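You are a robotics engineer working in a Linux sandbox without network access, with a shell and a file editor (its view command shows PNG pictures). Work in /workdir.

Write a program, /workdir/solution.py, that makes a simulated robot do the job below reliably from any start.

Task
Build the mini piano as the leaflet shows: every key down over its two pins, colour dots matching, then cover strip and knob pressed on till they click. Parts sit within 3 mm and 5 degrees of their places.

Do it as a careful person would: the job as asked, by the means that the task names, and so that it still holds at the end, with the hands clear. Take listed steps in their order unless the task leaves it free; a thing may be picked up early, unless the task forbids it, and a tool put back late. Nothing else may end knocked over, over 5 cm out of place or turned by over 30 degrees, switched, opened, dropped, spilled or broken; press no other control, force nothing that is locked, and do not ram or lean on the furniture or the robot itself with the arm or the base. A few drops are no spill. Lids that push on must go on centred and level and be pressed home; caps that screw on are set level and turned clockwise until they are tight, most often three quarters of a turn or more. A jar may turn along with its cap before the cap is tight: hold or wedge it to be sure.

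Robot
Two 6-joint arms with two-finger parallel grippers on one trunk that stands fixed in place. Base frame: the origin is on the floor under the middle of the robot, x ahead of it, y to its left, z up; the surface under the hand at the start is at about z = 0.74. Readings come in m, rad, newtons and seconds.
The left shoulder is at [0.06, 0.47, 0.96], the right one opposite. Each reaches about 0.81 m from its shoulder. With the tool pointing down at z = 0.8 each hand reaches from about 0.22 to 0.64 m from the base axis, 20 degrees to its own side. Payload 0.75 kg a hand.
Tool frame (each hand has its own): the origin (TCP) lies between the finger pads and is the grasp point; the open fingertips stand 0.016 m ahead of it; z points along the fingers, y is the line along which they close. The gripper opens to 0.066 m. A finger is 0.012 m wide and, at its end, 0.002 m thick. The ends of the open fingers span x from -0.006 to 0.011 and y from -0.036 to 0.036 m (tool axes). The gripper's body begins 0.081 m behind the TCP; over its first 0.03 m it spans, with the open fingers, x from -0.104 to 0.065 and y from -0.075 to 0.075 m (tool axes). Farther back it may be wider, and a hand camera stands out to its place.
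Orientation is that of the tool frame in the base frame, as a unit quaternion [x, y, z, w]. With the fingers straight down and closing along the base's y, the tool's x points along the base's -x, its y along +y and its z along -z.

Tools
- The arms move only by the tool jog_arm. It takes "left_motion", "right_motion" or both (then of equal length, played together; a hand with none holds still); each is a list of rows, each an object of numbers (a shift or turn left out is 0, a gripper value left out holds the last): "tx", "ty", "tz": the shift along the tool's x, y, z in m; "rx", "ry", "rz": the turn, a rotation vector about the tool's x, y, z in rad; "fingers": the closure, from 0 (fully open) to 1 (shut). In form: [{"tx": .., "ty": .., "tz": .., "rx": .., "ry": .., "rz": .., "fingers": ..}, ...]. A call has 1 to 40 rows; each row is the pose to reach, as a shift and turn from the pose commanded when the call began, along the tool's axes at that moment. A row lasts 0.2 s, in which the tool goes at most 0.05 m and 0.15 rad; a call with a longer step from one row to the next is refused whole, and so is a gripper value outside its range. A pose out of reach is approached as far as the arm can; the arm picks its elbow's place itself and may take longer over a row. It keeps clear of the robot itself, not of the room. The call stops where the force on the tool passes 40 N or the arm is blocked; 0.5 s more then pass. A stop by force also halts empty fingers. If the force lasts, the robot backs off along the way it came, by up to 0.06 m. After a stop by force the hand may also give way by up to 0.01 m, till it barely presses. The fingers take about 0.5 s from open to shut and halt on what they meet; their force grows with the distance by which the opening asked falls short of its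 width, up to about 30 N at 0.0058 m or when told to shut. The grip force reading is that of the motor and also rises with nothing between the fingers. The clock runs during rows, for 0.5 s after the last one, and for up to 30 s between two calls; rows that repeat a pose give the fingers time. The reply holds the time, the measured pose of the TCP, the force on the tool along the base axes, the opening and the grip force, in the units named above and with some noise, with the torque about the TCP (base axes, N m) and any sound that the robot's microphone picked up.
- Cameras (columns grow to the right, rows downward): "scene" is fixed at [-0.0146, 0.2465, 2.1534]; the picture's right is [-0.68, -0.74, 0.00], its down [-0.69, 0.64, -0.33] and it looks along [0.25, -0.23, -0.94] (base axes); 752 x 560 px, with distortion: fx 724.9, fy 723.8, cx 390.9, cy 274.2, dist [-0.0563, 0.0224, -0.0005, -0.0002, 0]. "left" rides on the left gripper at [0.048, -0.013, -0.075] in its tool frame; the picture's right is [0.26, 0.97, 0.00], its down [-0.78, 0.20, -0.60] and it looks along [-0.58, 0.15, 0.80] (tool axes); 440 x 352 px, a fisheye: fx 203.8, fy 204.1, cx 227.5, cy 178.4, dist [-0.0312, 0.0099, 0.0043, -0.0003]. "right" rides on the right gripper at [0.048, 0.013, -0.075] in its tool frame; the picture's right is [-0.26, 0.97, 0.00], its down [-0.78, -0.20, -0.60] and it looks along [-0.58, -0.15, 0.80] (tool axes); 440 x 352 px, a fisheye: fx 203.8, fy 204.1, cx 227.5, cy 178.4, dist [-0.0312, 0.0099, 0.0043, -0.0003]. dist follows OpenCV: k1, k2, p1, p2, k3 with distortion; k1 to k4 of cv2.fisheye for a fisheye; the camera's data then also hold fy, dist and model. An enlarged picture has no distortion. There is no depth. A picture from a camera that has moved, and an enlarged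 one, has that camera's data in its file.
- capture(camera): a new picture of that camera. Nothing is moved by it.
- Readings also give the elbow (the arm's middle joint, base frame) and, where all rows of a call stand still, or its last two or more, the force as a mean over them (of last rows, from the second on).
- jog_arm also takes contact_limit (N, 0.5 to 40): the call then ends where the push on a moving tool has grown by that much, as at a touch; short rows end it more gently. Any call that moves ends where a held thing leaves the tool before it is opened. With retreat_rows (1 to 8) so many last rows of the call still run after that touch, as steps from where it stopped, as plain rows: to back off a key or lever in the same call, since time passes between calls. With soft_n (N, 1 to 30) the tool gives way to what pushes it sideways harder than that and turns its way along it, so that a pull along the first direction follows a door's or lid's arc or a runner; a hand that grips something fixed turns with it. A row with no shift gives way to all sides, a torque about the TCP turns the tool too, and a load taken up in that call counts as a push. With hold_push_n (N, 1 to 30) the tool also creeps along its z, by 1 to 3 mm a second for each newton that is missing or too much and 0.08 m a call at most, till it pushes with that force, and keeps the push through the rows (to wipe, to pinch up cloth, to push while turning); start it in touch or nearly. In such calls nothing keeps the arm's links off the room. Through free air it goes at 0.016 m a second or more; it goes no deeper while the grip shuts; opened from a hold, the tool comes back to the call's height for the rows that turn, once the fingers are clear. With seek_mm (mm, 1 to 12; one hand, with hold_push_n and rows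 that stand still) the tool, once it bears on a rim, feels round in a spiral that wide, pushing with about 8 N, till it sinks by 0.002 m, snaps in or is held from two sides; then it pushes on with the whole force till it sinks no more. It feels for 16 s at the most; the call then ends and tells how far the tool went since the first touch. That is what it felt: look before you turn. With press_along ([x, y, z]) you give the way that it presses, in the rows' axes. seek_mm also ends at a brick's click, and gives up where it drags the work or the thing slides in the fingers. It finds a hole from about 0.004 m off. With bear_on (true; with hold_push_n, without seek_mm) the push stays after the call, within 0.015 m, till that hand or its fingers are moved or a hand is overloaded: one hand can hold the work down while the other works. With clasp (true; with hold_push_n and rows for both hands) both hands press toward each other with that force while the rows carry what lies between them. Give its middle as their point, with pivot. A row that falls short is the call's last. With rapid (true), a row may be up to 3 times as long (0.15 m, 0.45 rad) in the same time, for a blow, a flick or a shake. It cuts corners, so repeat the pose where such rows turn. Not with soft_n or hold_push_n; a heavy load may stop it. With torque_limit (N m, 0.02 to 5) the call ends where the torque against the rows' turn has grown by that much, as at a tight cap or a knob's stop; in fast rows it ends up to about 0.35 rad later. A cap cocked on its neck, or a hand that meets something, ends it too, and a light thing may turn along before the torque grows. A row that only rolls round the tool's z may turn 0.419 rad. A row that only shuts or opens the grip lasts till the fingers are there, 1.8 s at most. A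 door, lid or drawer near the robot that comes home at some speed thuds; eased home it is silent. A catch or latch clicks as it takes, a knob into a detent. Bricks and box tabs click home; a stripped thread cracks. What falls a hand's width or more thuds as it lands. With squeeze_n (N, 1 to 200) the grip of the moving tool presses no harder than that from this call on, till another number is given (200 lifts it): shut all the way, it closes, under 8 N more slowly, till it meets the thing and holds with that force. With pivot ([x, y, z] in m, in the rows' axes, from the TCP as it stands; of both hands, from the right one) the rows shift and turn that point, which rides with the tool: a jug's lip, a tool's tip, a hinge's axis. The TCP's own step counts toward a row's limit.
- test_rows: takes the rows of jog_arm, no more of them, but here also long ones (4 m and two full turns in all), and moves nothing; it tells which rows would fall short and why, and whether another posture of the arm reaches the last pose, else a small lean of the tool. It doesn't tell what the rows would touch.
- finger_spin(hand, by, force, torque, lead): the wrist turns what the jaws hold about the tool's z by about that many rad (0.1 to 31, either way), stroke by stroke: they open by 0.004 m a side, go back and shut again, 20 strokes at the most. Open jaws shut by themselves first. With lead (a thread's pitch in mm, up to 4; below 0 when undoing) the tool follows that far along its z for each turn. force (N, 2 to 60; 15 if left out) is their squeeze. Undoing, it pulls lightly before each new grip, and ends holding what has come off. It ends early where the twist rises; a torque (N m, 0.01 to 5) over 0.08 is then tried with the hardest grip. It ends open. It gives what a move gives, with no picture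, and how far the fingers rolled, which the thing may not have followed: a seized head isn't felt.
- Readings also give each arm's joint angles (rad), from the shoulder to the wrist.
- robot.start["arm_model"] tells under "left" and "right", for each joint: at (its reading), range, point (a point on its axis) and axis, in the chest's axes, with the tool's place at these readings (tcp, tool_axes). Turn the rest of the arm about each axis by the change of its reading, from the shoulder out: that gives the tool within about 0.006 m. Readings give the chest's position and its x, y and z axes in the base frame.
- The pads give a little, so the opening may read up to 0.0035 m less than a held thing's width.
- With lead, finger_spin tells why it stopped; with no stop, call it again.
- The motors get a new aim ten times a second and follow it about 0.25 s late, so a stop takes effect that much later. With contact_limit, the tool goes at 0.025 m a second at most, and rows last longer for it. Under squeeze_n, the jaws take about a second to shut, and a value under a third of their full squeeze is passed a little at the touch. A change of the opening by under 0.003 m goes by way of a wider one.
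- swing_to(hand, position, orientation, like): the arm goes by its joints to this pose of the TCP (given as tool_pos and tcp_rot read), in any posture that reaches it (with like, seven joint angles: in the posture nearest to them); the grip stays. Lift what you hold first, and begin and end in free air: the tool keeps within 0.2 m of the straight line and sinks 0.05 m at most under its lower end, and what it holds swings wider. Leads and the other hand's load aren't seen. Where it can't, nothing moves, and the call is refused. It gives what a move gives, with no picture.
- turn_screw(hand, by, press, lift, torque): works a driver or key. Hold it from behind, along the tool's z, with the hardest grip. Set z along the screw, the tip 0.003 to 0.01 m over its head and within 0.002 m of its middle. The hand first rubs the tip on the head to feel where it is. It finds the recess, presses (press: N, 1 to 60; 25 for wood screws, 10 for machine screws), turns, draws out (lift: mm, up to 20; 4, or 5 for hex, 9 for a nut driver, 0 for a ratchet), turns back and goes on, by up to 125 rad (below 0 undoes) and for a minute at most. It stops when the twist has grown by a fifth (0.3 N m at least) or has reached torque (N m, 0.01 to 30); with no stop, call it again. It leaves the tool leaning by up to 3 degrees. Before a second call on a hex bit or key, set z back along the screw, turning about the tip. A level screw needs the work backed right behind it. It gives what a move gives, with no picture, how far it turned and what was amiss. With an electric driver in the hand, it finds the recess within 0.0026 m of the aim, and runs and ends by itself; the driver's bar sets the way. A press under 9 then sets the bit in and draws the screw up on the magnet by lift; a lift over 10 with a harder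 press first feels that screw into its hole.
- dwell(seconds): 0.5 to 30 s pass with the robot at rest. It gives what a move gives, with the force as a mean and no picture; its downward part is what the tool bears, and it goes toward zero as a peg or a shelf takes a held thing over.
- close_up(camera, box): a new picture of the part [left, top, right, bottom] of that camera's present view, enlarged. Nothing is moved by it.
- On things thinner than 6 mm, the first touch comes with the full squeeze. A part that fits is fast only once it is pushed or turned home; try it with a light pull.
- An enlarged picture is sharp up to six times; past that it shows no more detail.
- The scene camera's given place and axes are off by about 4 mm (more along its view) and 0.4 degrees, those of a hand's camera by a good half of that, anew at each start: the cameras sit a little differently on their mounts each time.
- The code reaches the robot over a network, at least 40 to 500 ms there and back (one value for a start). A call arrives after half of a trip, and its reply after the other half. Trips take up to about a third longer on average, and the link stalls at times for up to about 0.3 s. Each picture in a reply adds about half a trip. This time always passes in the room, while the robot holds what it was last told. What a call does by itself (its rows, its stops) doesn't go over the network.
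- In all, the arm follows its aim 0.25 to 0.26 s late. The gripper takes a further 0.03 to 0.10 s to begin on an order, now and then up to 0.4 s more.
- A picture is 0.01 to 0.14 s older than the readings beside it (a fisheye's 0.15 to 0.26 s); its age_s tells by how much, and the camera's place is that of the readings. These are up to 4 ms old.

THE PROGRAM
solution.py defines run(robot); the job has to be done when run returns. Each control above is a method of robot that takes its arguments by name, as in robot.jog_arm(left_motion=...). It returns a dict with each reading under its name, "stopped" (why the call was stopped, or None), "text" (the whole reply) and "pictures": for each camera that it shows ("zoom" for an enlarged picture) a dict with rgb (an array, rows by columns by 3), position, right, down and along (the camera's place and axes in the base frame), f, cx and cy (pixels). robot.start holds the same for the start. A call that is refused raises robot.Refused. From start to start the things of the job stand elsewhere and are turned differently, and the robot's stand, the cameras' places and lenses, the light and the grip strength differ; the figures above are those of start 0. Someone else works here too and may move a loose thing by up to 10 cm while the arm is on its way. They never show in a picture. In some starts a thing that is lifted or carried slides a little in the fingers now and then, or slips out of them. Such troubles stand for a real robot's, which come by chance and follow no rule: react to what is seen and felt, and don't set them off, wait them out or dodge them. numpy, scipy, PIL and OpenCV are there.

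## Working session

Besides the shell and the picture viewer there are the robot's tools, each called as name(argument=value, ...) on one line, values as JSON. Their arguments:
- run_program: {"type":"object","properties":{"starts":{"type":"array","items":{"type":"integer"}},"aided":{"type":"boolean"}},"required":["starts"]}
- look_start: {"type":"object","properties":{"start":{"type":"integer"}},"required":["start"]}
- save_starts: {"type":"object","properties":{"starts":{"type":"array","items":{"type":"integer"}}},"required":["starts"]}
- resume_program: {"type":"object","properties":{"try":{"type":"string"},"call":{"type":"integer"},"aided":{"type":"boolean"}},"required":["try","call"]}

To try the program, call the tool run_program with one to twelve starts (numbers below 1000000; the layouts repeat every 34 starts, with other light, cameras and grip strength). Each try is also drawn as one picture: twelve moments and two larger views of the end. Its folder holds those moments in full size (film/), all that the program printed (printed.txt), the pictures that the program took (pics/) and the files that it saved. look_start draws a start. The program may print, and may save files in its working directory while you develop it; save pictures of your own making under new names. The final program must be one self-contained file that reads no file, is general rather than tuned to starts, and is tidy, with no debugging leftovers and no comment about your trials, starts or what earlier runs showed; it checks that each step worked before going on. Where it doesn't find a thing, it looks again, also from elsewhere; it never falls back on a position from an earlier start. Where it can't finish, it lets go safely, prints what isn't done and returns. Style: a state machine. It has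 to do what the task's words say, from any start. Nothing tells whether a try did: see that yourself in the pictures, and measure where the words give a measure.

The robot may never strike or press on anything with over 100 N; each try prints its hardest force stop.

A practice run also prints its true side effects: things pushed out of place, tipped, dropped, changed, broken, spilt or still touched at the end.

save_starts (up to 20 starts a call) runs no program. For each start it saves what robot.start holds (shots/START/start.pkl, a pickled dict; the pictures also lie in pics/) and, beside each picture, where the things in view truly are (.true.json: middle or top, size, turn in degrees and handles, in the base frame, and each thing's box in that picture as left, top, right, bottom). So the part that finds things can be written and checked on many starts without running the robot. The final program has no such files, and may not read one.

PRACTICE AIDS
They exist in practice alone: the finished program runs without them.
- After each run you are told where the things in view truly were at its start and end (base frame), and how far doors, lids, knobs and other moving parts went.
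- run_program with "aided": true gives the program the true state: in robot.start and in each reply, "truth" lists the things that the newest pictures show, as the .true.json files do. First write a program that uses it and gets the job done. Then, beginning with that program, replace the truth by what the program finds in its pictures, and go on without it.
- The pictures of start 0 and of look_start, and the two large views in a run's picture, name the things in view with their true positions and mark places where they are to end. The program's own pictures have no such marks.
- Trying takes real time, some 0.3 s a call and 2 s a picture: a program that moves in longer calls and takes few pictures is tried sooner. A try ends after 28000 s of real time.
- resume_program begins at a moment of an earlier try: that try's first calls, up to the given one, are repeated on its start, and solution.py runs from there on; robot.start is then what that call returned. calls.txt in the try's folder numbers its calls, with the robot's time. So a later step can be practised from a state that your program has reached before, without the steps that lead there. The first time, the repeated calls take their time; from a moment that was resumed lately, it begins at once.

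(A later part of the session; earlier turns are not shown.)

```bash
cd /workdir; cat src/60_planner.py src/55_bench.py src/70_moves.py
```

```text
# ---------------------------------------------------------------- choosing arms, grips and spots

HOVER, DEEPEST_GRIP = 0.06, 0.035
RELAY_COST, DETOUR_COST = 3.0, 7.0
MOST_HANDLINGS = 12
HAND_BALLS = np.array([(x, side * y, z, radius) for side in (1, -1) for x, y, z, radius
                       in ((-90, 10, -130, 47), (-10, 40, -105, 54), (25, 20, -110, 55))]) * MM


def base_gaps(arm, q, points):
    """How far points of the hand stay off the robot's base plate, as the robot itself reckons."""
    x, _, z = spread_out(arm.shoulder @ forward(q) @ TCP_TO_TIP, points)
    return np.hypot(np.maximum(0, x - BASE_PLATE_X), np.maximum(0, z - TABLE_Z - BASE_PLATE_HEIGHT))


def from_above(T, top):
    """Whether the fingers point well down, and end near the top of the part."""
    return (T[..., 2, 2] < -0.5) & (top - T[..., 2, 3] < DEEPEST_GRIP)


def strain(arm, T, able=True):
    """How awkward it is for an arm to come down to poses; infinite where it cannot."""
    cost = np.full(T.shape[:-2], np.inf)
    wrist = T[..., :3, 3] - T[..., :3, 2] * (WRIST_TO_TCP + TCP_TO_TIP[2, 3])
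    near = np.linalg.norm(wrist - arm.shoulder[:3, 3], axis=-1) < 0.63
    near &= able
    low, high = arm.solve(T[near]), arm.solve(shift(z=HOVER) @ T[near])
    able = arm.allows(low, 1) & arm.allows(high, 1)
    near[near], low, high = able, low[able], high[able]
    over = lambda value, easy, span: np.maximum(0, (value - easy) / span) ** 2
    some = over(-high[:, 2], -0.95, 0.4) + over(-low[:, 4], -0.55, 0.3) + over(np.abs(low[:, 5]), 2.75, 0.25)
    close = T[near][:, 0, 3] < BASE_PLATE_X + 0.2
    room = (base_gaps(arm, low[close], HAND_BALLS[:, :3]) - HAND_BALLS[:, 3]).min(-1)
    able = (room > -8 * MM) & (base_gaps(arm, low[close], hand_points(FULL_OPENING)).min(-1) > 1 * MM)
    some[close] += np.where(able, over(-room, -4 * MM, 5 * MM), np.inf)
    for refused in arm.refused:
        some += 5 * likeness(forward(low), refused, 0.15, 0.05)
    cost[near] = some
    return cost


def grip_costs(arm, part, where, grips, heights):
    """For each of the part's poses and each grip: the least cost over its symmetries, and the tip's pose."""
    T = where[..., None, None, :, :] @ (part.turns_at(where) @ grips['tip'][:, None])
    cost = strain(arm, T, from_above(T, part.top_at(where)[..., None, None])) + grips['cost'][:, None]
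    for opening in np.unique(grips['opening']):
        able = np.isfinite(cost) & (grips['opening'] == opening)[:, None]
        room = clearance(heights, T[able], hand_points(opening))
        cost[able] += np.where(room > 1 * MM, np.maximum(0, 1 - room / (4 * MM)), np.inf)
    best = cost.argmin(-1)[..., None]
    return np.take_along_axis(cost, best, -1)[..., 0], np.take_along_axis(T, best[..., None, None], -3)[..., 0, :, :]


class Plan:
    """An arm brings a part from `source` to `goal`. The `way` is 'seat', 'relay' or 'drag'."""

    def __init__(self, cost, way, arm, part, grip, take, put):
        self.cost, self.way, self.arm, self.part = cost, way, arm, part
        self.grip, self.opening = grip['tip'].copy(), grip['opening']
        self.source, self.goal = take @ inverse(self.grip), put @ inverse(self.grip)


def seat_costs(bench, arm, part, grips):
    cost, T = grip_costs(arm, part, bench.frame @ part.seat, grips, bench.heights(part, frame=False))
    poor_view = isinstance(part, BlackKey) & (grips['tip'][:, 0, 0] < 0)
    return 2 * cost - grips['cost'] + 0.7 * poor_view, T


def direct_plans(bench, arms, part):
    for arm in arms:
        take_cost, take = grip_costs(arm, part, part.pose, part.grips, bench.heights(part))
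        put_cost, put = seat_costs(bench, arm, part, part.grips)
        best = np.argmin(take_cost + put_cost)
        yield Plan(take_cost[best] + put_cost[best], 'seat', arm, part, part.grips[best], take[best], put[best])


def spare_room(bench, part, spots):
    """How much bare table there is round the part at each of the poses."""
    free = bench.bare_without(part) & (bench.heights(part, margin=0) == 0)
    room = cv2.distanceTransform(free.astype(np.uint8), cv2.DIST_L2, 5) * CELL
    return room[cells(*spread_out(spots, part.spine)[:2])].min(-1) - part.width / 2


def onward_costs(bench, arms, part, spots):
    """The cost of getting the part from each of the spots to its seat."""
    heights = bench.heights(part)
    return np.min([(grip_costs(arm, part, spots, part.grips, heights)[0]
                    + np.minimum(seat_costs(bench, arm, part, part.grips)[0], DETOUR_COST)).min(-1)
                   for arm in arms], 0)


class Relay:
    """Free spots on the table, off points to `avoid`, from which a part can go on for less than `most_cost`.

    It goes on from upright to its seat, or from another `rest` with one of the `next_grips`.
    """

    def __init__(self, bench, arms, part, most_cost=np.inf, avoid=(), rest=None, next_grips=None):
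        self.part, self.heights = part, bench.heights(part)
        x, y = bench.frame[:2, 3]
        rest = part.rests[0] if rest is None else rest
        yaws = np.arange(24 // len(part.turns_at(rest))) * np.pi / 12
        spots = upright(*grid(np.arange(0.22, x + 0.17, 0.018), y + np.arange(-0.33, 0.45, 0.018), yaws).T) @ rest
        for point in avoid:
            spots = spots[np.linalg.norm(apply(spots, part.spine) - point, axis=-1).min(-1) > 0.075]
        room = spare_room(bench, part, spots)
        spots, room = spots[room > 9 * MM], room[room > 9 * MM]
        if next_grips is None:
            costs = onward_costs(bench, arms, part, spots)
        else:
            costs = np.min([grip_costs(arm, part, spots, next_grips, self.heights)[0] for arm in arms], (0, -1))
        worthwhile = costs < most_cost
        self.spots, self.costs = spots[worthwhile], (costs + np.maximum(0, 2 - room / (10 * MM)))[worthwhile]

    def plans(self, arm, grips, take, take_cost):
        """The best plan, if any, for an arm that takes the part with one of the grips."""
        if len(grips) and len(self.spots):
            put_cost, put = grip_costs(arm, self.part, self.spots, grips, self.heights)
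            way = np.linalg.norm(put[..., :3, 3] - take[:, :3, 3], axis=-1)
            cost = RELAY_COST + self.costs[:, None] + put_cost - grips['cost'] + take_cost + 2 * way
            spot, grip = np.unravel_index(cost.argmin(), cost.shape)
            yield Plan(cost[spot, grip], 'relay', arm, self.part, grips[grip], take[grip], put[spot, grip])


def relay_plans(arms, relay, grips):
    part = relay.part
    for arm in arms:
        cost, take = grip_costs(arm, part, part.pose, grips, relay.heights)
        kinds = (grips['tip'][:, 0, [0, 2, 3]] / (9, 0.4, 0.06) + (0.5, 0, 0)).round()
        order = np.argsort(cost)[:np.isfinite(cost).sum()]
        few = order[np.sort(np.unique(kinds[order], axis=0, return_index=True)[1])[:12]]
        yield from relay.plans(arm, grips[few], take[few], cost[few])


def righting_plans(bench, arms, part):
    """Plans that turn a toppled part upright, or else stand it on end, or else move it to where that can be done."""
    suited = lambda grips, rest: grips[from_above(rest @ grips['tip'], part.top_at(rest))]
    next_grips = None
    for count, rest in enumerate((part.rests[0], part.rests[-1], part.rest_at(part.pose)), 1):
        grips = suited(part.turning_grips, rest)
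        if next_grips is None or len(next_grips := suited(next_grips, rest)):
            yield from relay_plans(arms, Relay(bench, arms, part, rest=rest, next_grips=next_grips), grips)
        next_grips = grips
        next_grips['cost'] += count * (RELAY_COST + 1)


def drag_plans(bench, arms, part):
    """Plans that slide a flat part, under the open fingertips, out of a place where it cannot be gripped."""
    y, yaw, lean = grid(np.array([-0.3, 0, 0.3]) * part.width, [-np.pi / 2, np.pi / 2], np.arange(-2, 3) / 4).T
    grips = np.zeros(len(y), GRIP)
    grips['tip'] = hand_down(np.c_[0 * y, y, part.height + 5.2 * MM * np.abs(lean)], yaw, lean)
    grips['opening'], grips['cost'] = FULL_OPENING, np.abs(lean) + 30 * np.abs(y)
    moves = grid(np.arange(-0.08, 0.081, 0.004), np.arange(-0.2, 0.21, 0.025), [-0.16, -0.08, 0, 0.08, 0.16])
    path = upright(*np.moveaxis(np.r_[part.pose[:2, 3], yaw_of(part.pose)] + moves * [[[0.6]], [[1]]], -1, 0))
    free = (spare_room(bench, part, path) > [[0], [5 * MM]]).all(0)
    spots = path[1, free]
    onward = np.max([onward_costs(bench, arms, part, shift(x * MM) @ spots) for x in (-4, -2, 0, 2, 4)], 0)
    onward += np.linalg.norm(moves[free] * (10, 10, 3), axis=1)
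    for arm in arms if free.any() else ():
        take_cost, take = grip_costs(arm, part, part.pose, grips, bench.heights(part))
        grip = take_cost.argmin()
        put = spots @ inverse(part.pose) @ take[grip]
        cost = RELAY_COST + 1 + take_cost[grip] + onward + strain(arm, put)
        yield Plan(cost.min(), 'drag', arm, part, grips[grip], take[grip], put[cost.argmin()])


def cheapest(plans):
    return min((plan for plan in plans if np.isfinite(plan.cost)), key=lambda plan: plan.cost, default=None)


def next_plan(bench, arms, parts):
    """A plan for one of the parts; those that can go straight to their seats come first."""
    direct = [list(direct_plans(bench, arms, part)) for part in parts]
    for plan in filter(None, map(cheapest, direct)):
        if plan.cost < RELAY_COST + 1:
            return plan
    for part, plans in zip(parts, direct):
        if part.pose[2, 2] > 0.7:
            as_it_lies = onward_costs(bench, arms, part, part.pose[None])[0]
            plans += relay_plans(arms, Relay(bench, arms, part, as_it_lies - 1), part.spare_grips)
        elif len(part.turning_grips):
            plans += righting_plans(bench, arms, part)
        if isinstance(part, Cover):
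            plans += drag_plans(bench, arms, part)
        if cheapest(plans):
            return cheapest(plans)
    return None


def clearing_plans(bench, arms, parts):
    """Plans that take another loose part out of the way, where that opens a way for one of the parts."""
    for other in bench.missing():
        if other.pose is not None and other.handlings < MOST_HANDLINGS:
            freed = next_plan(bench.without(other), arms, [part for part in parts if part is not other])
            if freed is not None:
                avoid = np.r_[apply(freed.source, freed.part.spine), apply(freed.goal, freed.part.spine)]
                yield from relay_plans(arms, Relay(bench, arms, other, avoid=avoid), other.spare_grips)
# ---------------------------------------------------------------- the table and what is in the way

FRAME_MIDDLE = np.array([-56.5, 15.0, 20.0]) * MM
FRAME_BLOCKS = ([(-137, 24, -112, 142, 0, 6), (-137, 24, 95, 142, 0, 46), (-137, 24, -112, -95, 0, 46),
                 (-137, -125, -96, 96, 0, 26), (15, 24, -96, 96, 0, 36)]
                + [(x - 9, x + 9, -96, 96, 0, 20) for x in (0, -65, -103)]
                + [(x - 2, x + 2, -90, 90, 0, top) for x, top in ((0, 42), (-65, 30), (-103, 30))]
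                + [(x - 3, x + 3, y - 3, y + 3, 0, 57) for x, y in STUDS + [SHAFT]])
BASE_PLATE_X, BASE_PLATE_HEIGHT = 0.178, 0.07
FINGER_POINTS = np.array([(x * (5 + 0.33 * up), side * (0.01 + out * (2 + 0.48 * up)), -up)
                          for up in (0, 8, 18, 32, 45, 56, 66) for x in (-1, 0, 1)
                          for side in (-1, 1) for out in (0, 1) if out or up < 40]) * MM
CAMERA_OUTLINE = [(65, -110), (64, -85), (47, -85), (-43, -93), (-60, -100), (-76, -102), (-92, -103), (-109, -105),
                  (-117, -121), (-124, -137), (-82, -166)]
BODY_POINTS = np.array([(x, y, -86) for x in (-28, 2, 33) for y in np.linspace(-79, 79, 9) if x != 2 or abs(y) > 60]
                       + [(x, y, z) for x, z in CAMERA_OUTLINE for y in (-30, -10, 10, 30)]
                       + rectangle(-50, 50, -50, 50, -200)) * MM


def hand_points(opening):
    """Points on the outside of the hand, from between its fingertips."""
    return np.r_[FINGER_POINTS + np.sign(FINGER_POINTS) * (0, opening / 2, 0), BODY_POINTS]


def spread_out(T, points):
    """The x, y and z of many points at many poses."""
    rows = np.moveaxis(T[..., :3, :], -2, 0)
    flat = rows.reshape(-1, 4).astype(np.float32) @ np.c_[points, np.ones(len(points))].T.astype(np.float32)
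    return flat.reshape(rows.shape[:-1] + (len(points),))


def cells(x, y):
    return tuple(np.clip((value - float(corner)) / CELL + 0.5, 0, size - 1).astype(np.int32)
                 for value, corner, size in zip((x, y), MAP_CORNER, MAP_SIZE))


def footprint(corners):
    mask = np.zeros(MAP_SIZE, np.uint8)
    cv2.fillConvexPoly(mask, cv2.convexHull(np.stack(cells(*corners.T[:2])[::-1], -1)), 1)
    return mask > 0


def disc(width):
    return cv2.getStructuringElement(cv2.MORPH_ELLIPSE, (round(width / CELL) | 1,) * 2)


def grown(image, by):
    return cv2.dilate(image.astype(np.float32), disc(2 * by))


def clearance(heights, T, points):
    """How far the lowest of the points, at each pose, stays over a map of heights."""
    batches = (spread_out(some, points) for some in np.array_split(T.reshape(-1, 4, 4), len(T) // 4000 + 1))
    return np.concatenate([(z - heights[cells(x, y)]).min(-1) for x, y, z in batches]) - TABLE_Z


class Bench:
    """What is known of the table: the frame, the parts, what else stands up, and where it is bare.

    All beyond `right_end`, the least y at which the table is known to go on, is taken for wall.
    `first_sight` is a picture of the empty frame, with the frame's pose in that camera.
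    """

    def __init__(self):
        self.parts = make_parts()
        self.frame, self.empty_frame, self.first_sight = None, frame_shape(), None
        self.fixed = np.where(MAP_XY[..., 0] < BASE_PLATE_X - 5 * MM, BASE_PLATE_HEIGHT, 0.0)
        self.seen, self.bare = np.zeros(MAP_SIZE, bool), np.zeros(MAP_SIZE, bool)
        self.false_spots = []
        self.right_end = -0.58

    def frame_corners(self):
        return apply(self.frame, np.array(sum(box(*FRAME_BLOCKS[0]), [])) * MM)

    def piano(self, without=None):
        """The frame's shape with the parts fitted so far."""
        shape = self.empty_frame
        for part in self.parts:
            if part.placed and part is not without:
                shape = shape.join(part.shape, part.seat, 0.3)
        return shape

    def crowded_side(self, part):
        """For a white key with just one white neighbour, the sign of y on that side; else zero."""
        keys = [key for key in self.parts if isinstance(key, WhiteKey)]
        return sum(part.index - key.index for key in keys
                   if part in keys and key.placed and abs(part.index - key.index) == 1)

    def is_false(self, spot):
        return any(np.hypot(*(point - spot)[:2]) < 0.02 for point in self.false_spots)

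    def missing(self):
        return [part for part in self.parts if not part.placed]

    def unfound(self):
        return [part for part in self.missing() if part.pose is None]

    def due(self):
        """The parts of the leaflet's next step."""
        return [part for part in self.missing() if part.step == self.missing()[0].step]

    def bare_without(self, part):
        """The bare table once a part, and its shadow, are gone."""
        return self.bare | (grown(footprint(apply(part.pose, part.corners)), 0.015) > 0) & (self.fixed == 0)

    def without(self, part):
        bench = copy(self)
        bench.parts, bench.bare = [other for other in self.parts if other is not part], self.bare_without(part)
        return bench

    def heights(self, without=None, frame=True, margin=2.5 * MM):
        things = [apply(part.pose, part.corners) for part in self.missing()
                  if part is not without and part.pose is not None]
        if frame and self.frame is not None:
            things += [apply(self.frame, np.array(sum(box(*block), [])) * MM) for block in FRAME_BLOCKS]
            things += [apply(self.frame @ part.seat, part.corners) for part in self.parts if part.placed]
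        heights = np.where(MAP_XY[..., 1] < self.right_end, 1.0, self.fixed)
        for corners in things:
            np.maximum(heights, corners[:, 2].max() - TABLE_Z, out=heights, where=footprint(corners))
        return grown(heights, margin)
# ---------------------------------------------------------------- getting about

LOOK_RAY = np.array([-np.sin(0.26), 0, np.cos(0.26)])
TRAVEL_ROOM = 0.025


def travel(bench, arm, T, load=None, held=None, **how):
    """Takes the hand to T over whatever is on the table, with a part `load` at pose `held` in it."""
    start, goal, points = arm.q, arm.posture(T), hand_points(FULL_OPENING)
    if load is not None:
        points = np.r_[points, apply(held, load.corners), apply(held, (load.corners + load.middle * (1, 0, 0)) / 2)]
    heights = bench.heights(load, margin=0.012)
    room = lambda q: clearance(heights, arm.tip(q), points).min()
    needed = min(TRAVEL_ROOM, room(start), room(goal)) - 4 * MM
    up, down = arm.raised(start, 0.05), arm.raised(goal, 0.05)
    middle = (start + goal) / 2
    middle[1:5] = backward(hand_down((0.36, 0, -0.02), np.pi))[1:5]
    best, most = None, -np.inf
    for stops in ([], [up], [down], [up, down], [up, middle, down]):
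        postures = [start] + stops + [goal]
        least = min(room(route(a, b, 0.02)) for a, b in zip(postures, postures[1:]))
        if least > most:
            best, most = stops, least
        if least > needed:
            break
    for q in best:
        arm.move_joints(q, exact=False, opening=how.get('opening'))
    arm.move_joints(goal, **how)


def viewpoints(bench, arm, point, nearest):
    """Poses from which the hand's camera has a point in plain view, and a cost for each."""
    yaw, lean, distance = grid(np.arange(16) * np.pi / 8, [-0.7, -0.5, -0.3, -0.1, 0.1, 0.3, 0.5],
                               nearest + np.array([0, 0.04, 0.09, 0.15])).T
    T = hand_down((0, 0, 0), yaw, lean)
    T[:, :3, 3] = point - (T[:, :3, :3] @ (arm.mount[:3, 3] + distance[:, None] * LOOK_RAY)[..., None])[..., 0]
    q = arm.solve(T)
    able = arm.allows(q, 3) & (clearance(bench.heights(margin=0.035), T, hand_points(FULL_OPENING)) > 0.05)
    able &= T[:, 0, 3] > BASE_PLATE_X + 0.06
    steepness = -(T[:, :3, :3] @ LOOK_RAY)[:, 2]
    return T, np.where(able, 10 * (distance - nearest) + 3 * (1 - steepness), np.inf)
```

```bash
cd /workdir; cat src/35_parts.py src/45_finder.py; cat tmp/bk_feat.py
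```

```text
# ---------------------------------------------------------------- parts

GRIP = np.dtype([('tip', float, (4, 4)), ('opening', float), ('cost', float)])
FINGER_PLAY = 12.0
KEY_LEANS = [-0.42, -0.28, -0.12, 0.12, 0.28, 0.42]
WIDE_LEANS = [-0.95, -0.8, -0.68, -0.55] + KEY_LEANS + [0.55, 0.68]
TURNING_LEANS = [0.55, 0.68, 0.8]
SLANTS = grid([-0.42, -0.28, -0.14, 0, 0.14, 0.28, 0.42], [-0.45, -0.25, 0, 0.25, 0.45])
SLIGHT_SLANTS = SLANTS[np.abs(SLANTS[:, 0]) < 0.3]


def place_mm(x, y, z):
    return shift(x * MM, y * MM, z * MM)


def grips_along(places, y, width, top, leans, floor=9.0, slants=((0, 0),)):
    """Grips across a part that lies along x, in millimetres, with the fingertips down to `floor`.

    A slant rolls the hand about the part's length and skews it about the upright, to reach farther.
    """
    x, yaw, lean, slant = grid(places, (0, np.pi), leans, np.arange(len(slants))).T
    roll, skew = np.array(slants, float)[slant.astype(int)].T
    opening = width + FINGER_PLAY + 12 * np.abs(skew) + 1.5 * (top - floor - 4) * np.abs(roll)
    z = floor + 5.2 * np.abs(lean) + (opening / 2 - 4) * np.abs(roll)
    grips = np.zeros(len(x), GRIP)
    grips['tip'] = pose(about(2, skew) @ about(0, roll), np.c_[x, np.full_like(x, y), z] * MM) @ hand_down(
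        (0, 0, 0), yaw, lean)
    grips['opening'] = opening * MM
    grips['cost'] = 2 * lean ** 2 + 5 * np.abs(roll) + 5 * np.abs(skew)
    return grips


def turned_grips(grips, T):
    grips['tip'] = T @ grips['tip']
    return grips


def grips_all_round(places, width, height, leans, slants=((0, 0),), quarters=range(4)):
    """Grips from the top, the sides and the sole of a bar that lies along x."""
    return [turned_grips(grips_along(places, 0, (width, height)[quarter % 2], 7, leans, -2.5, slants),
                         place_mm(0, 0, height / 2) @ pose(about(0, quarter * np.pi / 2))) for quarter in quarters]


class Part:
    """A loose part.

    `seat` is its place in the frame, `holes` what must meet the pins, `turns` its symmetry.
    `rests` are the ways it can lie: upright, on a side, on its top, on the other side, and on its front end.
    `grips` serve to fit it, `spare_grips` to move it on the table, `turning_grips` to right it when toppled.
    `stages` are the heights over its seat at which it is lined up on the way down, `engaged` those under
    which its holes are on their pins, and `guard` that under which its neighbours leave the fingertips no room.
    """

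    turns = np.eye(4)[None]
    clicks = False
    guard = 0.0

    def __init__(self, name, step, shape, seat, holes, bounds, grips, spare_grips, turning_grips=()):
        self.name, self.step, self.shape, self.seat = name, step, shape, seat
        self.holes = np.array(holes, float) * MM
        self.corners = np.array(sum(box(*bounds), [])) * MM
        self.middle = self.corners.mean(0)
        self.length, self.width, self.height = np.ptp(self.corners, axis=0)
        self.spine = self.middle + np.linspace(-1, 1, 9)[:, None] * ((self.length - self.width) / 2 + 4 * MM, 0, 0)
        self.rests = np.array([shift(*-self.middle[:2])] + [
            self.resting(R) for R in (*about(0, np.arange(1, 4) * np.pi / 2), about(1, -np.pi / 2)) if turning_grips])
        self.grips, self.spare_grips = grips, np.concatenate(spare_grips)
        self.turning_grips = np.concatenate([grips[:0], *turning_grips])
        for some in (self.spare_grips, self.turning_grips):
            some['cost'] += 12 * np.abs(some['tip'][:, 0, 3] - self.middle[0])
        self.pose = self.last_pose = None
        self.placed, self.handlings = False, 0

    def lose(self):
        if self.pose is not None:
            self.pose, self.last_pose = None, self.pose

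    def resting(self, R):
        """The pose, over the table under its middle, into which the part settles when turned by R."""
        faces = ConvexHull((self.shape.edges['point'] - self.middle) @ R.T).equations
        face = faces[np.argmax(faces[:, 2] / faces[:, 3])]
        return pose(turn_matrix(np.cross(UP, face[:3])) @ R, -face[3] * UP) @ shift(*-self.middle)

    def rest_at(self, T):
        return self.rests[np.argmax(self.rests[:, 2, :3] @ T[2, :3])]

    def settled(self, T):
        return level(T, self.rest_at(T))

    def turns_at(self, T):
        """Its symmetries about the upright."""
        return self.turns if np.all(np.abs(T[..., 2, 2]) > 0.5) else self.turns[:1]

    def top_at(self, T):
        return apply(T, self.corners)[..., 2].max(-1)

    def distrust(self, tip):
        """Makes grips like a failed one dearer."""
        for grips in (self.grips, self.spare_grips, self.turning_grips):
            grips['cost'] += 1.5 * likeness(grips['tip'], tip, 0.4, 0.03)


class BlackKey(Part):
    stages, engaged = np.array([27, 13, 2]) * MM, np.array([16, 6.5]) * MM

    def __init__(self, slot):
        super().__init__('black key', 0, black_shape(), place_mm(0, SLOT_Y[slot], RAIL_Z),
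                         [(0, 0, 0), (-65, 0, 0)], (-82, 12, -6, 6, 0, 27),
                         grips_along([-45], 0, 12, 27, KEY_LEANS),
                         [grips_along([-74, -60, -45, -28], 0, 12, 27, WIDE_LEANS, 6, SLANTS),
                          grips_along([-68, -50, -30], 0, 12, 27, WIDE_LEANS, 17, grid([-0.14, 0, 0.14], [0])),
                          grips_along([-10, 4], 0, 12, 16, WIDE_LEANS, 4, SLANTS)],
                         grips_all_round([-10], 12, 16, TURNING_LEANS)
                         + grips_all_round([-10, 4], 12, 16, KEY_LEANS, SLIGHT_SLANTS)
                         + [turned_grips(grips_along([0], 0, 54, 27, [-0.95, -0.8, 0.68], 18),
                                         place_mm(-51, 0, 0) @ pose(about(2, np.pi / 2)))])


class WhiteKey(Part):
    stages, engaged = np.array([31, 18.5, 9]) * MM, np.array([18, 13.5]) * MM

    def __init__(self, index):
        y, head, tail = head_offset(index), 23.5 - KEY_GAP, SLOT_WIDTH[WHITE_SLOTS[index]] - KEY_GAP
        super().__init__(list(DOTS)[index] + ' key', 1 if index < 3 else 2, white_shape(index),
                         place_mm(0, SLOT_Y[WHITE_SLOTS[index]], RAIL_Z), [(0, 0, 0), (-103, y, 0)],
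                         (-123, 12, y - head / 2, y + head / 2, 0, KEY_HEIGHT),
                         grips_along([-94], y, head, 16, KEY_LEANS),
                         [grips_along([-114, -94], y, head, 16, WIDE_LEANS, 4, SLANTS),
                          grips_along([-62, -42, -20, 3], 0, tail, 16, WIDE_LEANS, 4, SLANTS)],
                         grips_all_round([-18, -6], tail, 16, TURNING_LEANS)
                         + grips_all_round([-68, -42, -10], tail, 16, KEY_LEANS, SLIGHT_SLANTS))
        self.index = index
        self.guard = (CHEEK_Z - RAIL_Z if index in (0, 7) else KEY_HEIGHT) * MM


class Cover(Part):
    stages, engaged = np.array([22, 13, 4]) * MM, 7 * MM
    turns = pose(about(2, [0, np.pi]))
    clicks = True

    def __init__(self):
        super().__init__('cover strip', 3, cover_shape(),
                         place_mm(STUDS[0][0], 0, CHEEK_Z - COVER_LIP) @ pose(about(2, np.pi / 2)),
                         [(y, 0, COVER_LIP) for _, y in STUDS], (-112, 112, -21, 21, 0, 18),
                         grips_along([0], 0, 42, 18, [-0.3, -0.15, 0, 0.15, 0.3], 9.5),
                         [grips_along([-60, -30, 0, 30, 60], 0, 42, 18, WIDE_LEANS, 4, grid([-0.2, 0, 0.2], [0]))])


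class Knob(Part):
    stages, engaged = np.array([21, 13, 5]) * MM, 7.5 * MM
    turns = pose(about(2, np.arange(16) * np.pi / 8))
    clicks = True

    def __init__(self):
        super().__init__('knob', 4, knob_shape(), place_mm(*SHAFT, CHEEK_Z), [(0, 0, 0)], (-11, 11, -11, 11, 0, 18),
                         grips_along([0], 0, 22, 18, KEY_LEANS + [0], 8),
                         [grips_along([0], 0, 22, 18, WIDE_LEANS, 5),
                          grips_along([0], 0, 22, 18, np.arange(-7, 8) / 10, 7, grid(np.arange(-2, 3) * 0.14, [0]))],
                         grips_all_round([0], 22, 18, [-0.95, -0.8, 0, 0.68], quarters=(0, 2)))


def make_parts():
    """The parts in the leaflet's order."""
    return [BlackKey(slot) for slot in BLACK_SLOTS] + [WhiteKey(i) for i in range(8)] + [Cover(), Knob()]
# ---------------------------------------------------------------- finding things on the table

CELL = 2.5 * MM
MAP_CORNER = np.array([0.1, -0.85])
MAP_SIZE = (320, 600)
MAP_XY = MAP_CORNER + CELL * np.moveaxis(np.indices(MAP_SIZE), 0, -1)
HALF_TURNS = np.arange(24) * np.pi / 24


def stamp(rectangles, yaw):
    """A kernel that averages over rectangles, given in millimetres, turned by yaw."""
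    half = int(max(np.hypot(max(-x0, x1), max(-y0, y1)) for x0, x1, y0, y1 in rectangles) * MM / CELL) + 1
    x, y = np.tensordot(about(2, -yaw)[:2, :2], np.mgrid[-half:half + 1, -half:half + 1] * CELL / MM, 1)
    inside = lambda v, low, high: np.clip(np.minimum(v - low, high - v) * MM / CELL + 0.5, 0, 1)
    kernel = sum(inside(x, x0, x1) * inside(y, y0, y1) for x0, x1, y0, y1 in rectangles)
    return (kernel / kernel.sum()).astype(np.float32)


def bar_pattern(length, width, gap):
    """A bar, and the four sides of a border round it."""
    x, y = length / 2, width / 2
    return ([(-x, x, -y, y)], [(-x, x, y + gap, y + gap + 7)], [(-x, x, -y - gap - 7, -y - gap)],
            [(x + gap, x + gap + 10, -y, y)], [(-x - gap - 10, -x - gap, -y, y)])


def peaks(feature, pattern, yaws, least, apart):
    """Poses, best first, at which a feature fills the pattern's first region and none of its others."""
    best, heading = np.zeros(MAP_SIZE, np.float32), np.zeros(MAP_SIZE)
    for yaw in yaws:
        inside, *around = (cv2.filter2D(feature, -1, stamp(region, yaw)) for region in pattern)
        score = inside - np.max(around, 0) / 2 - np.mean(around, 0)
        heading[score > best] = yaw
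        best = np.maximum(best, score)
    while best.max() > least:
        cell = np.unravel_index(best.argmax(), MAP_SIZE)
        T = upright(*MAP_XY[cell], heading[cell])
        yield T
        best[np.all(np.abs((MAP_XY - T[:2, 3]) @ T[:2, :2]) < np.array(apart) * MM, -1)] = 0


class TopView:
    """A picture laid out flat at some height, and compared with the table's own colour."""

    def __init__(self, view, camera, height, covers=()):
        points = apply(inverse(camera), np.dstack([MAP_XY, np.full(MAP_SIZE, TABLE_Z + height)]))
        uv = view.pixels(points)
        steep = camera[2, 3] - TABLE_Z > 0.4 * np.linalg.norm(points, axis=-1)
        self.seen = view.shows(uv) & (points[..., 2] > 0) & steep
        self.seen[self.seen] = ~hidden(points[self.seen], np.zeros(3), covers)
        logs = np.log(sample(view.rgb.astype(np.float32), uv) + 8)
        middle = self.seen & (np.abs(MAP_XY - (0.42, -0.15)) < (0.2, 0.45)).all(-1)
        ground = np.median(logs[middle if middle.any() else self.seen], 0)
        for tolerance in (0.3, 0.2, 0.15):
            self.compare(logs - ground)
            weight = (self.seen & (np.abs(self.light) < tolerance) & (self.tint < 0.1))[..., None] + 1e-3
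            blurred = cv2.GaussianBlur(np.dstack([np.where(weight > 1, logs, ground) * weight, weight])[::4, ::4],
                                       (0, 0), 5)
            ground = cv2.resize(blurred[..., :3] / blurred[..., 3:], MAP_SIZE[::-1])
        self.compare(logs - ground)
        self.bare = self.seen & (np.abs(self.light + 0.05) < 0.25) & (self.tint < 0.12)

    def compare(self, change):
        self.light = change.mean(-1)
        self.tint = np.linalg.norm(change - self.light[..., None], axis=-1)
        self.redness = change[..., 0] - change[..., 1:].mean(-1)

    def ramp(self, value, low, high):
        return (np.clip((value - low) / (high - low), 0, 1) * self.seen).astype(np.float32)

    def white(self):
        return self.ramp(self.light, 0.15, 0.45)

    def dark(self):
        return self.ramp(-self.light, 0.08, 0.5) * self.ramp(-self.tint, -0.4, -0.2)

    def red(self):
        return self.ramp(self.redness, 0.3, 0.7)

    # What parts look like, as `peaks` takes it.

    def white_bars(self):
        white, dots = self.white() * self.ramp(-self.tint, -0.4, -0.25), self.ramp(self.tint, 0.2, 0.4)
        return np.maximum(white, dots * (1 - self.red())), bar_pattern(126, 11, 14), HALF_TURNS, 0.4, (100, 16)

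    def dark_bars(self):
        return self.dark(), bar_pattern(88, 12, 14), HALF_TURNS, 0.12, (75, 20)

    def red_bars(self):
        return self.red(), bar_pattern(216, 30, 14), HALF_TURNS, 0.3, (150, 40)

    def white_spots(self):
        return self.white(), bar_pattern(9, 9, 8), [0], 0.3, (20, 20)

    def dark_spots(self):
        return self.dark(), bar_pattern(12, 12, 14), [0], 0.3, (25, 25)


def read_dot(view, bar):
    """Which key a white bar in the camera is, and where its dot lies along the bar's axes."""
    patch = grid(np.arange(-76, 77, 1.5), np.arange(-13.5, 14, 1.5), [KEY_HEIGHT]) * MM
    rgb = sample(view.smooth, view.pixels(apply(bar, patch))[None])[0]
    rgb /= np.median(rgb[np.argsort(-rgb.min(1))[:300]], 0) + 1
    chroma = rgb - rgb.mean(1, keepdims=True)
    vivid = np.argsort(-np.linalg.norm(chroma, axis=1))[:45]
    colour = np.median(rgb[vivid], 0)
    dots = np.array(list(DOTS.values())) / KEY_WHITE
    hue = unit(dots - dots.mean(1, keepdims=True)) - unit(colour - colour.mean())
    unlike = np.linalg.norm(hue, axis=1) + 0.5 * np.linalg.norm(dots - colour, axis=1)
    index = unlike.argmin() if np.ptp(colour) > 0.15 else None
    return index, np.median(patch[vivid], 0)
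from bk_show import *
def feats(o,T=None):
    T=o['T'] if T is None else T
    v=picture(o['entry']);cv=covers(o);seen=seen_edges(v,key.shape,T,cv);e=seen[0]
    uv,n=edge_pixels(v,T,*seen);off,cl=find_edges(v,uv,n,e['colour'],2);ok=(abs(off)<1)&(cl>.2)
    cross=abs(e['along'][:,0])<.9;hole=e['colour'].any(1);cross&=~hole
    full=len(seen_edges(v,key.shape,T)[0])
    f=dict(all=ok.mean(),cross=ok[cross].mean() if cross.any() else 0,hole=ok[hole].mean() if hole.any() else np.nan,ch=ok[cross|hole].mean() if (cross|hole).any() else 0)
    f['shown']=v.shows(v.pixels(apply(T,key.corners))).mean()
    hull=cv2.convexHull(v.pixels(apply(T,key.shape.edges['point'])).astype(np.float32))
    m=np.zeros(v.size[::-1],np.uint8);cv2.fillConvexPoly(m,hull.round().astype(np.int32),1)
    px=v.f[0]/np.linalg.norm(apply(T,key.middle))*MM
    dist=cv2.distanceTransform(1-m,cv2.DIST_L2,3);ring=(dist>2+2*px)&(dist<3+5*px)
    y,x=np.nonzero(ring);g=v.shows(np.c_[x,y]);L=np.log(v.smooth[y[g],x[g]]+8.);med=np.median(L,0);c=L-med;li=c.mean(1);ti=np.linalg.norm(c-li[:,None],axis=1)
    f['round']=np.mean((li<.25)&(ti<.12))
    ins=apply(T,np.c_[np.linspace(-78,8,30),np.zeros(30),np.full(30,10)]*MM)
    c=np.log(sample(v.smooth,v.pixels(ins)[None])[0]+8)-med;li=c.mean(1);ti=np.linalg.norm(c-li[:,None],axis=1)
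    f['light']=np.median(li);f['tint']=np.median(ti)
    return f
if __name__=='__main__':
    for o in S: o['f']=feats(o)
    pickle.dump(S,open('/workdir/tmp/bk.pkl','wb'))
    np.set_printoptions(precision=2)
    for name,sel in [('true '+k,[o for o in S if o['kind']==k and o['gap']<.03 and o['up'][2]>.7 and o['share']>.6]) for k in('scene','hand','approach','check_spot')]+[('false '+k,[o for o in S if o['kind']==k and o['gap']>.035 and o['share']>.5 and '26_' not in o['run']]) for k in('scene','hand','approach')]:
        print(name,len(sel));print('  ',*['%s %s'%(k,np.nanpercentile([o['f'][k] for o in sel],[1,5,50] if name[0]=='t' and k not in('light','tint') else [50,95,99])) for k in sel[0]['f']])
```

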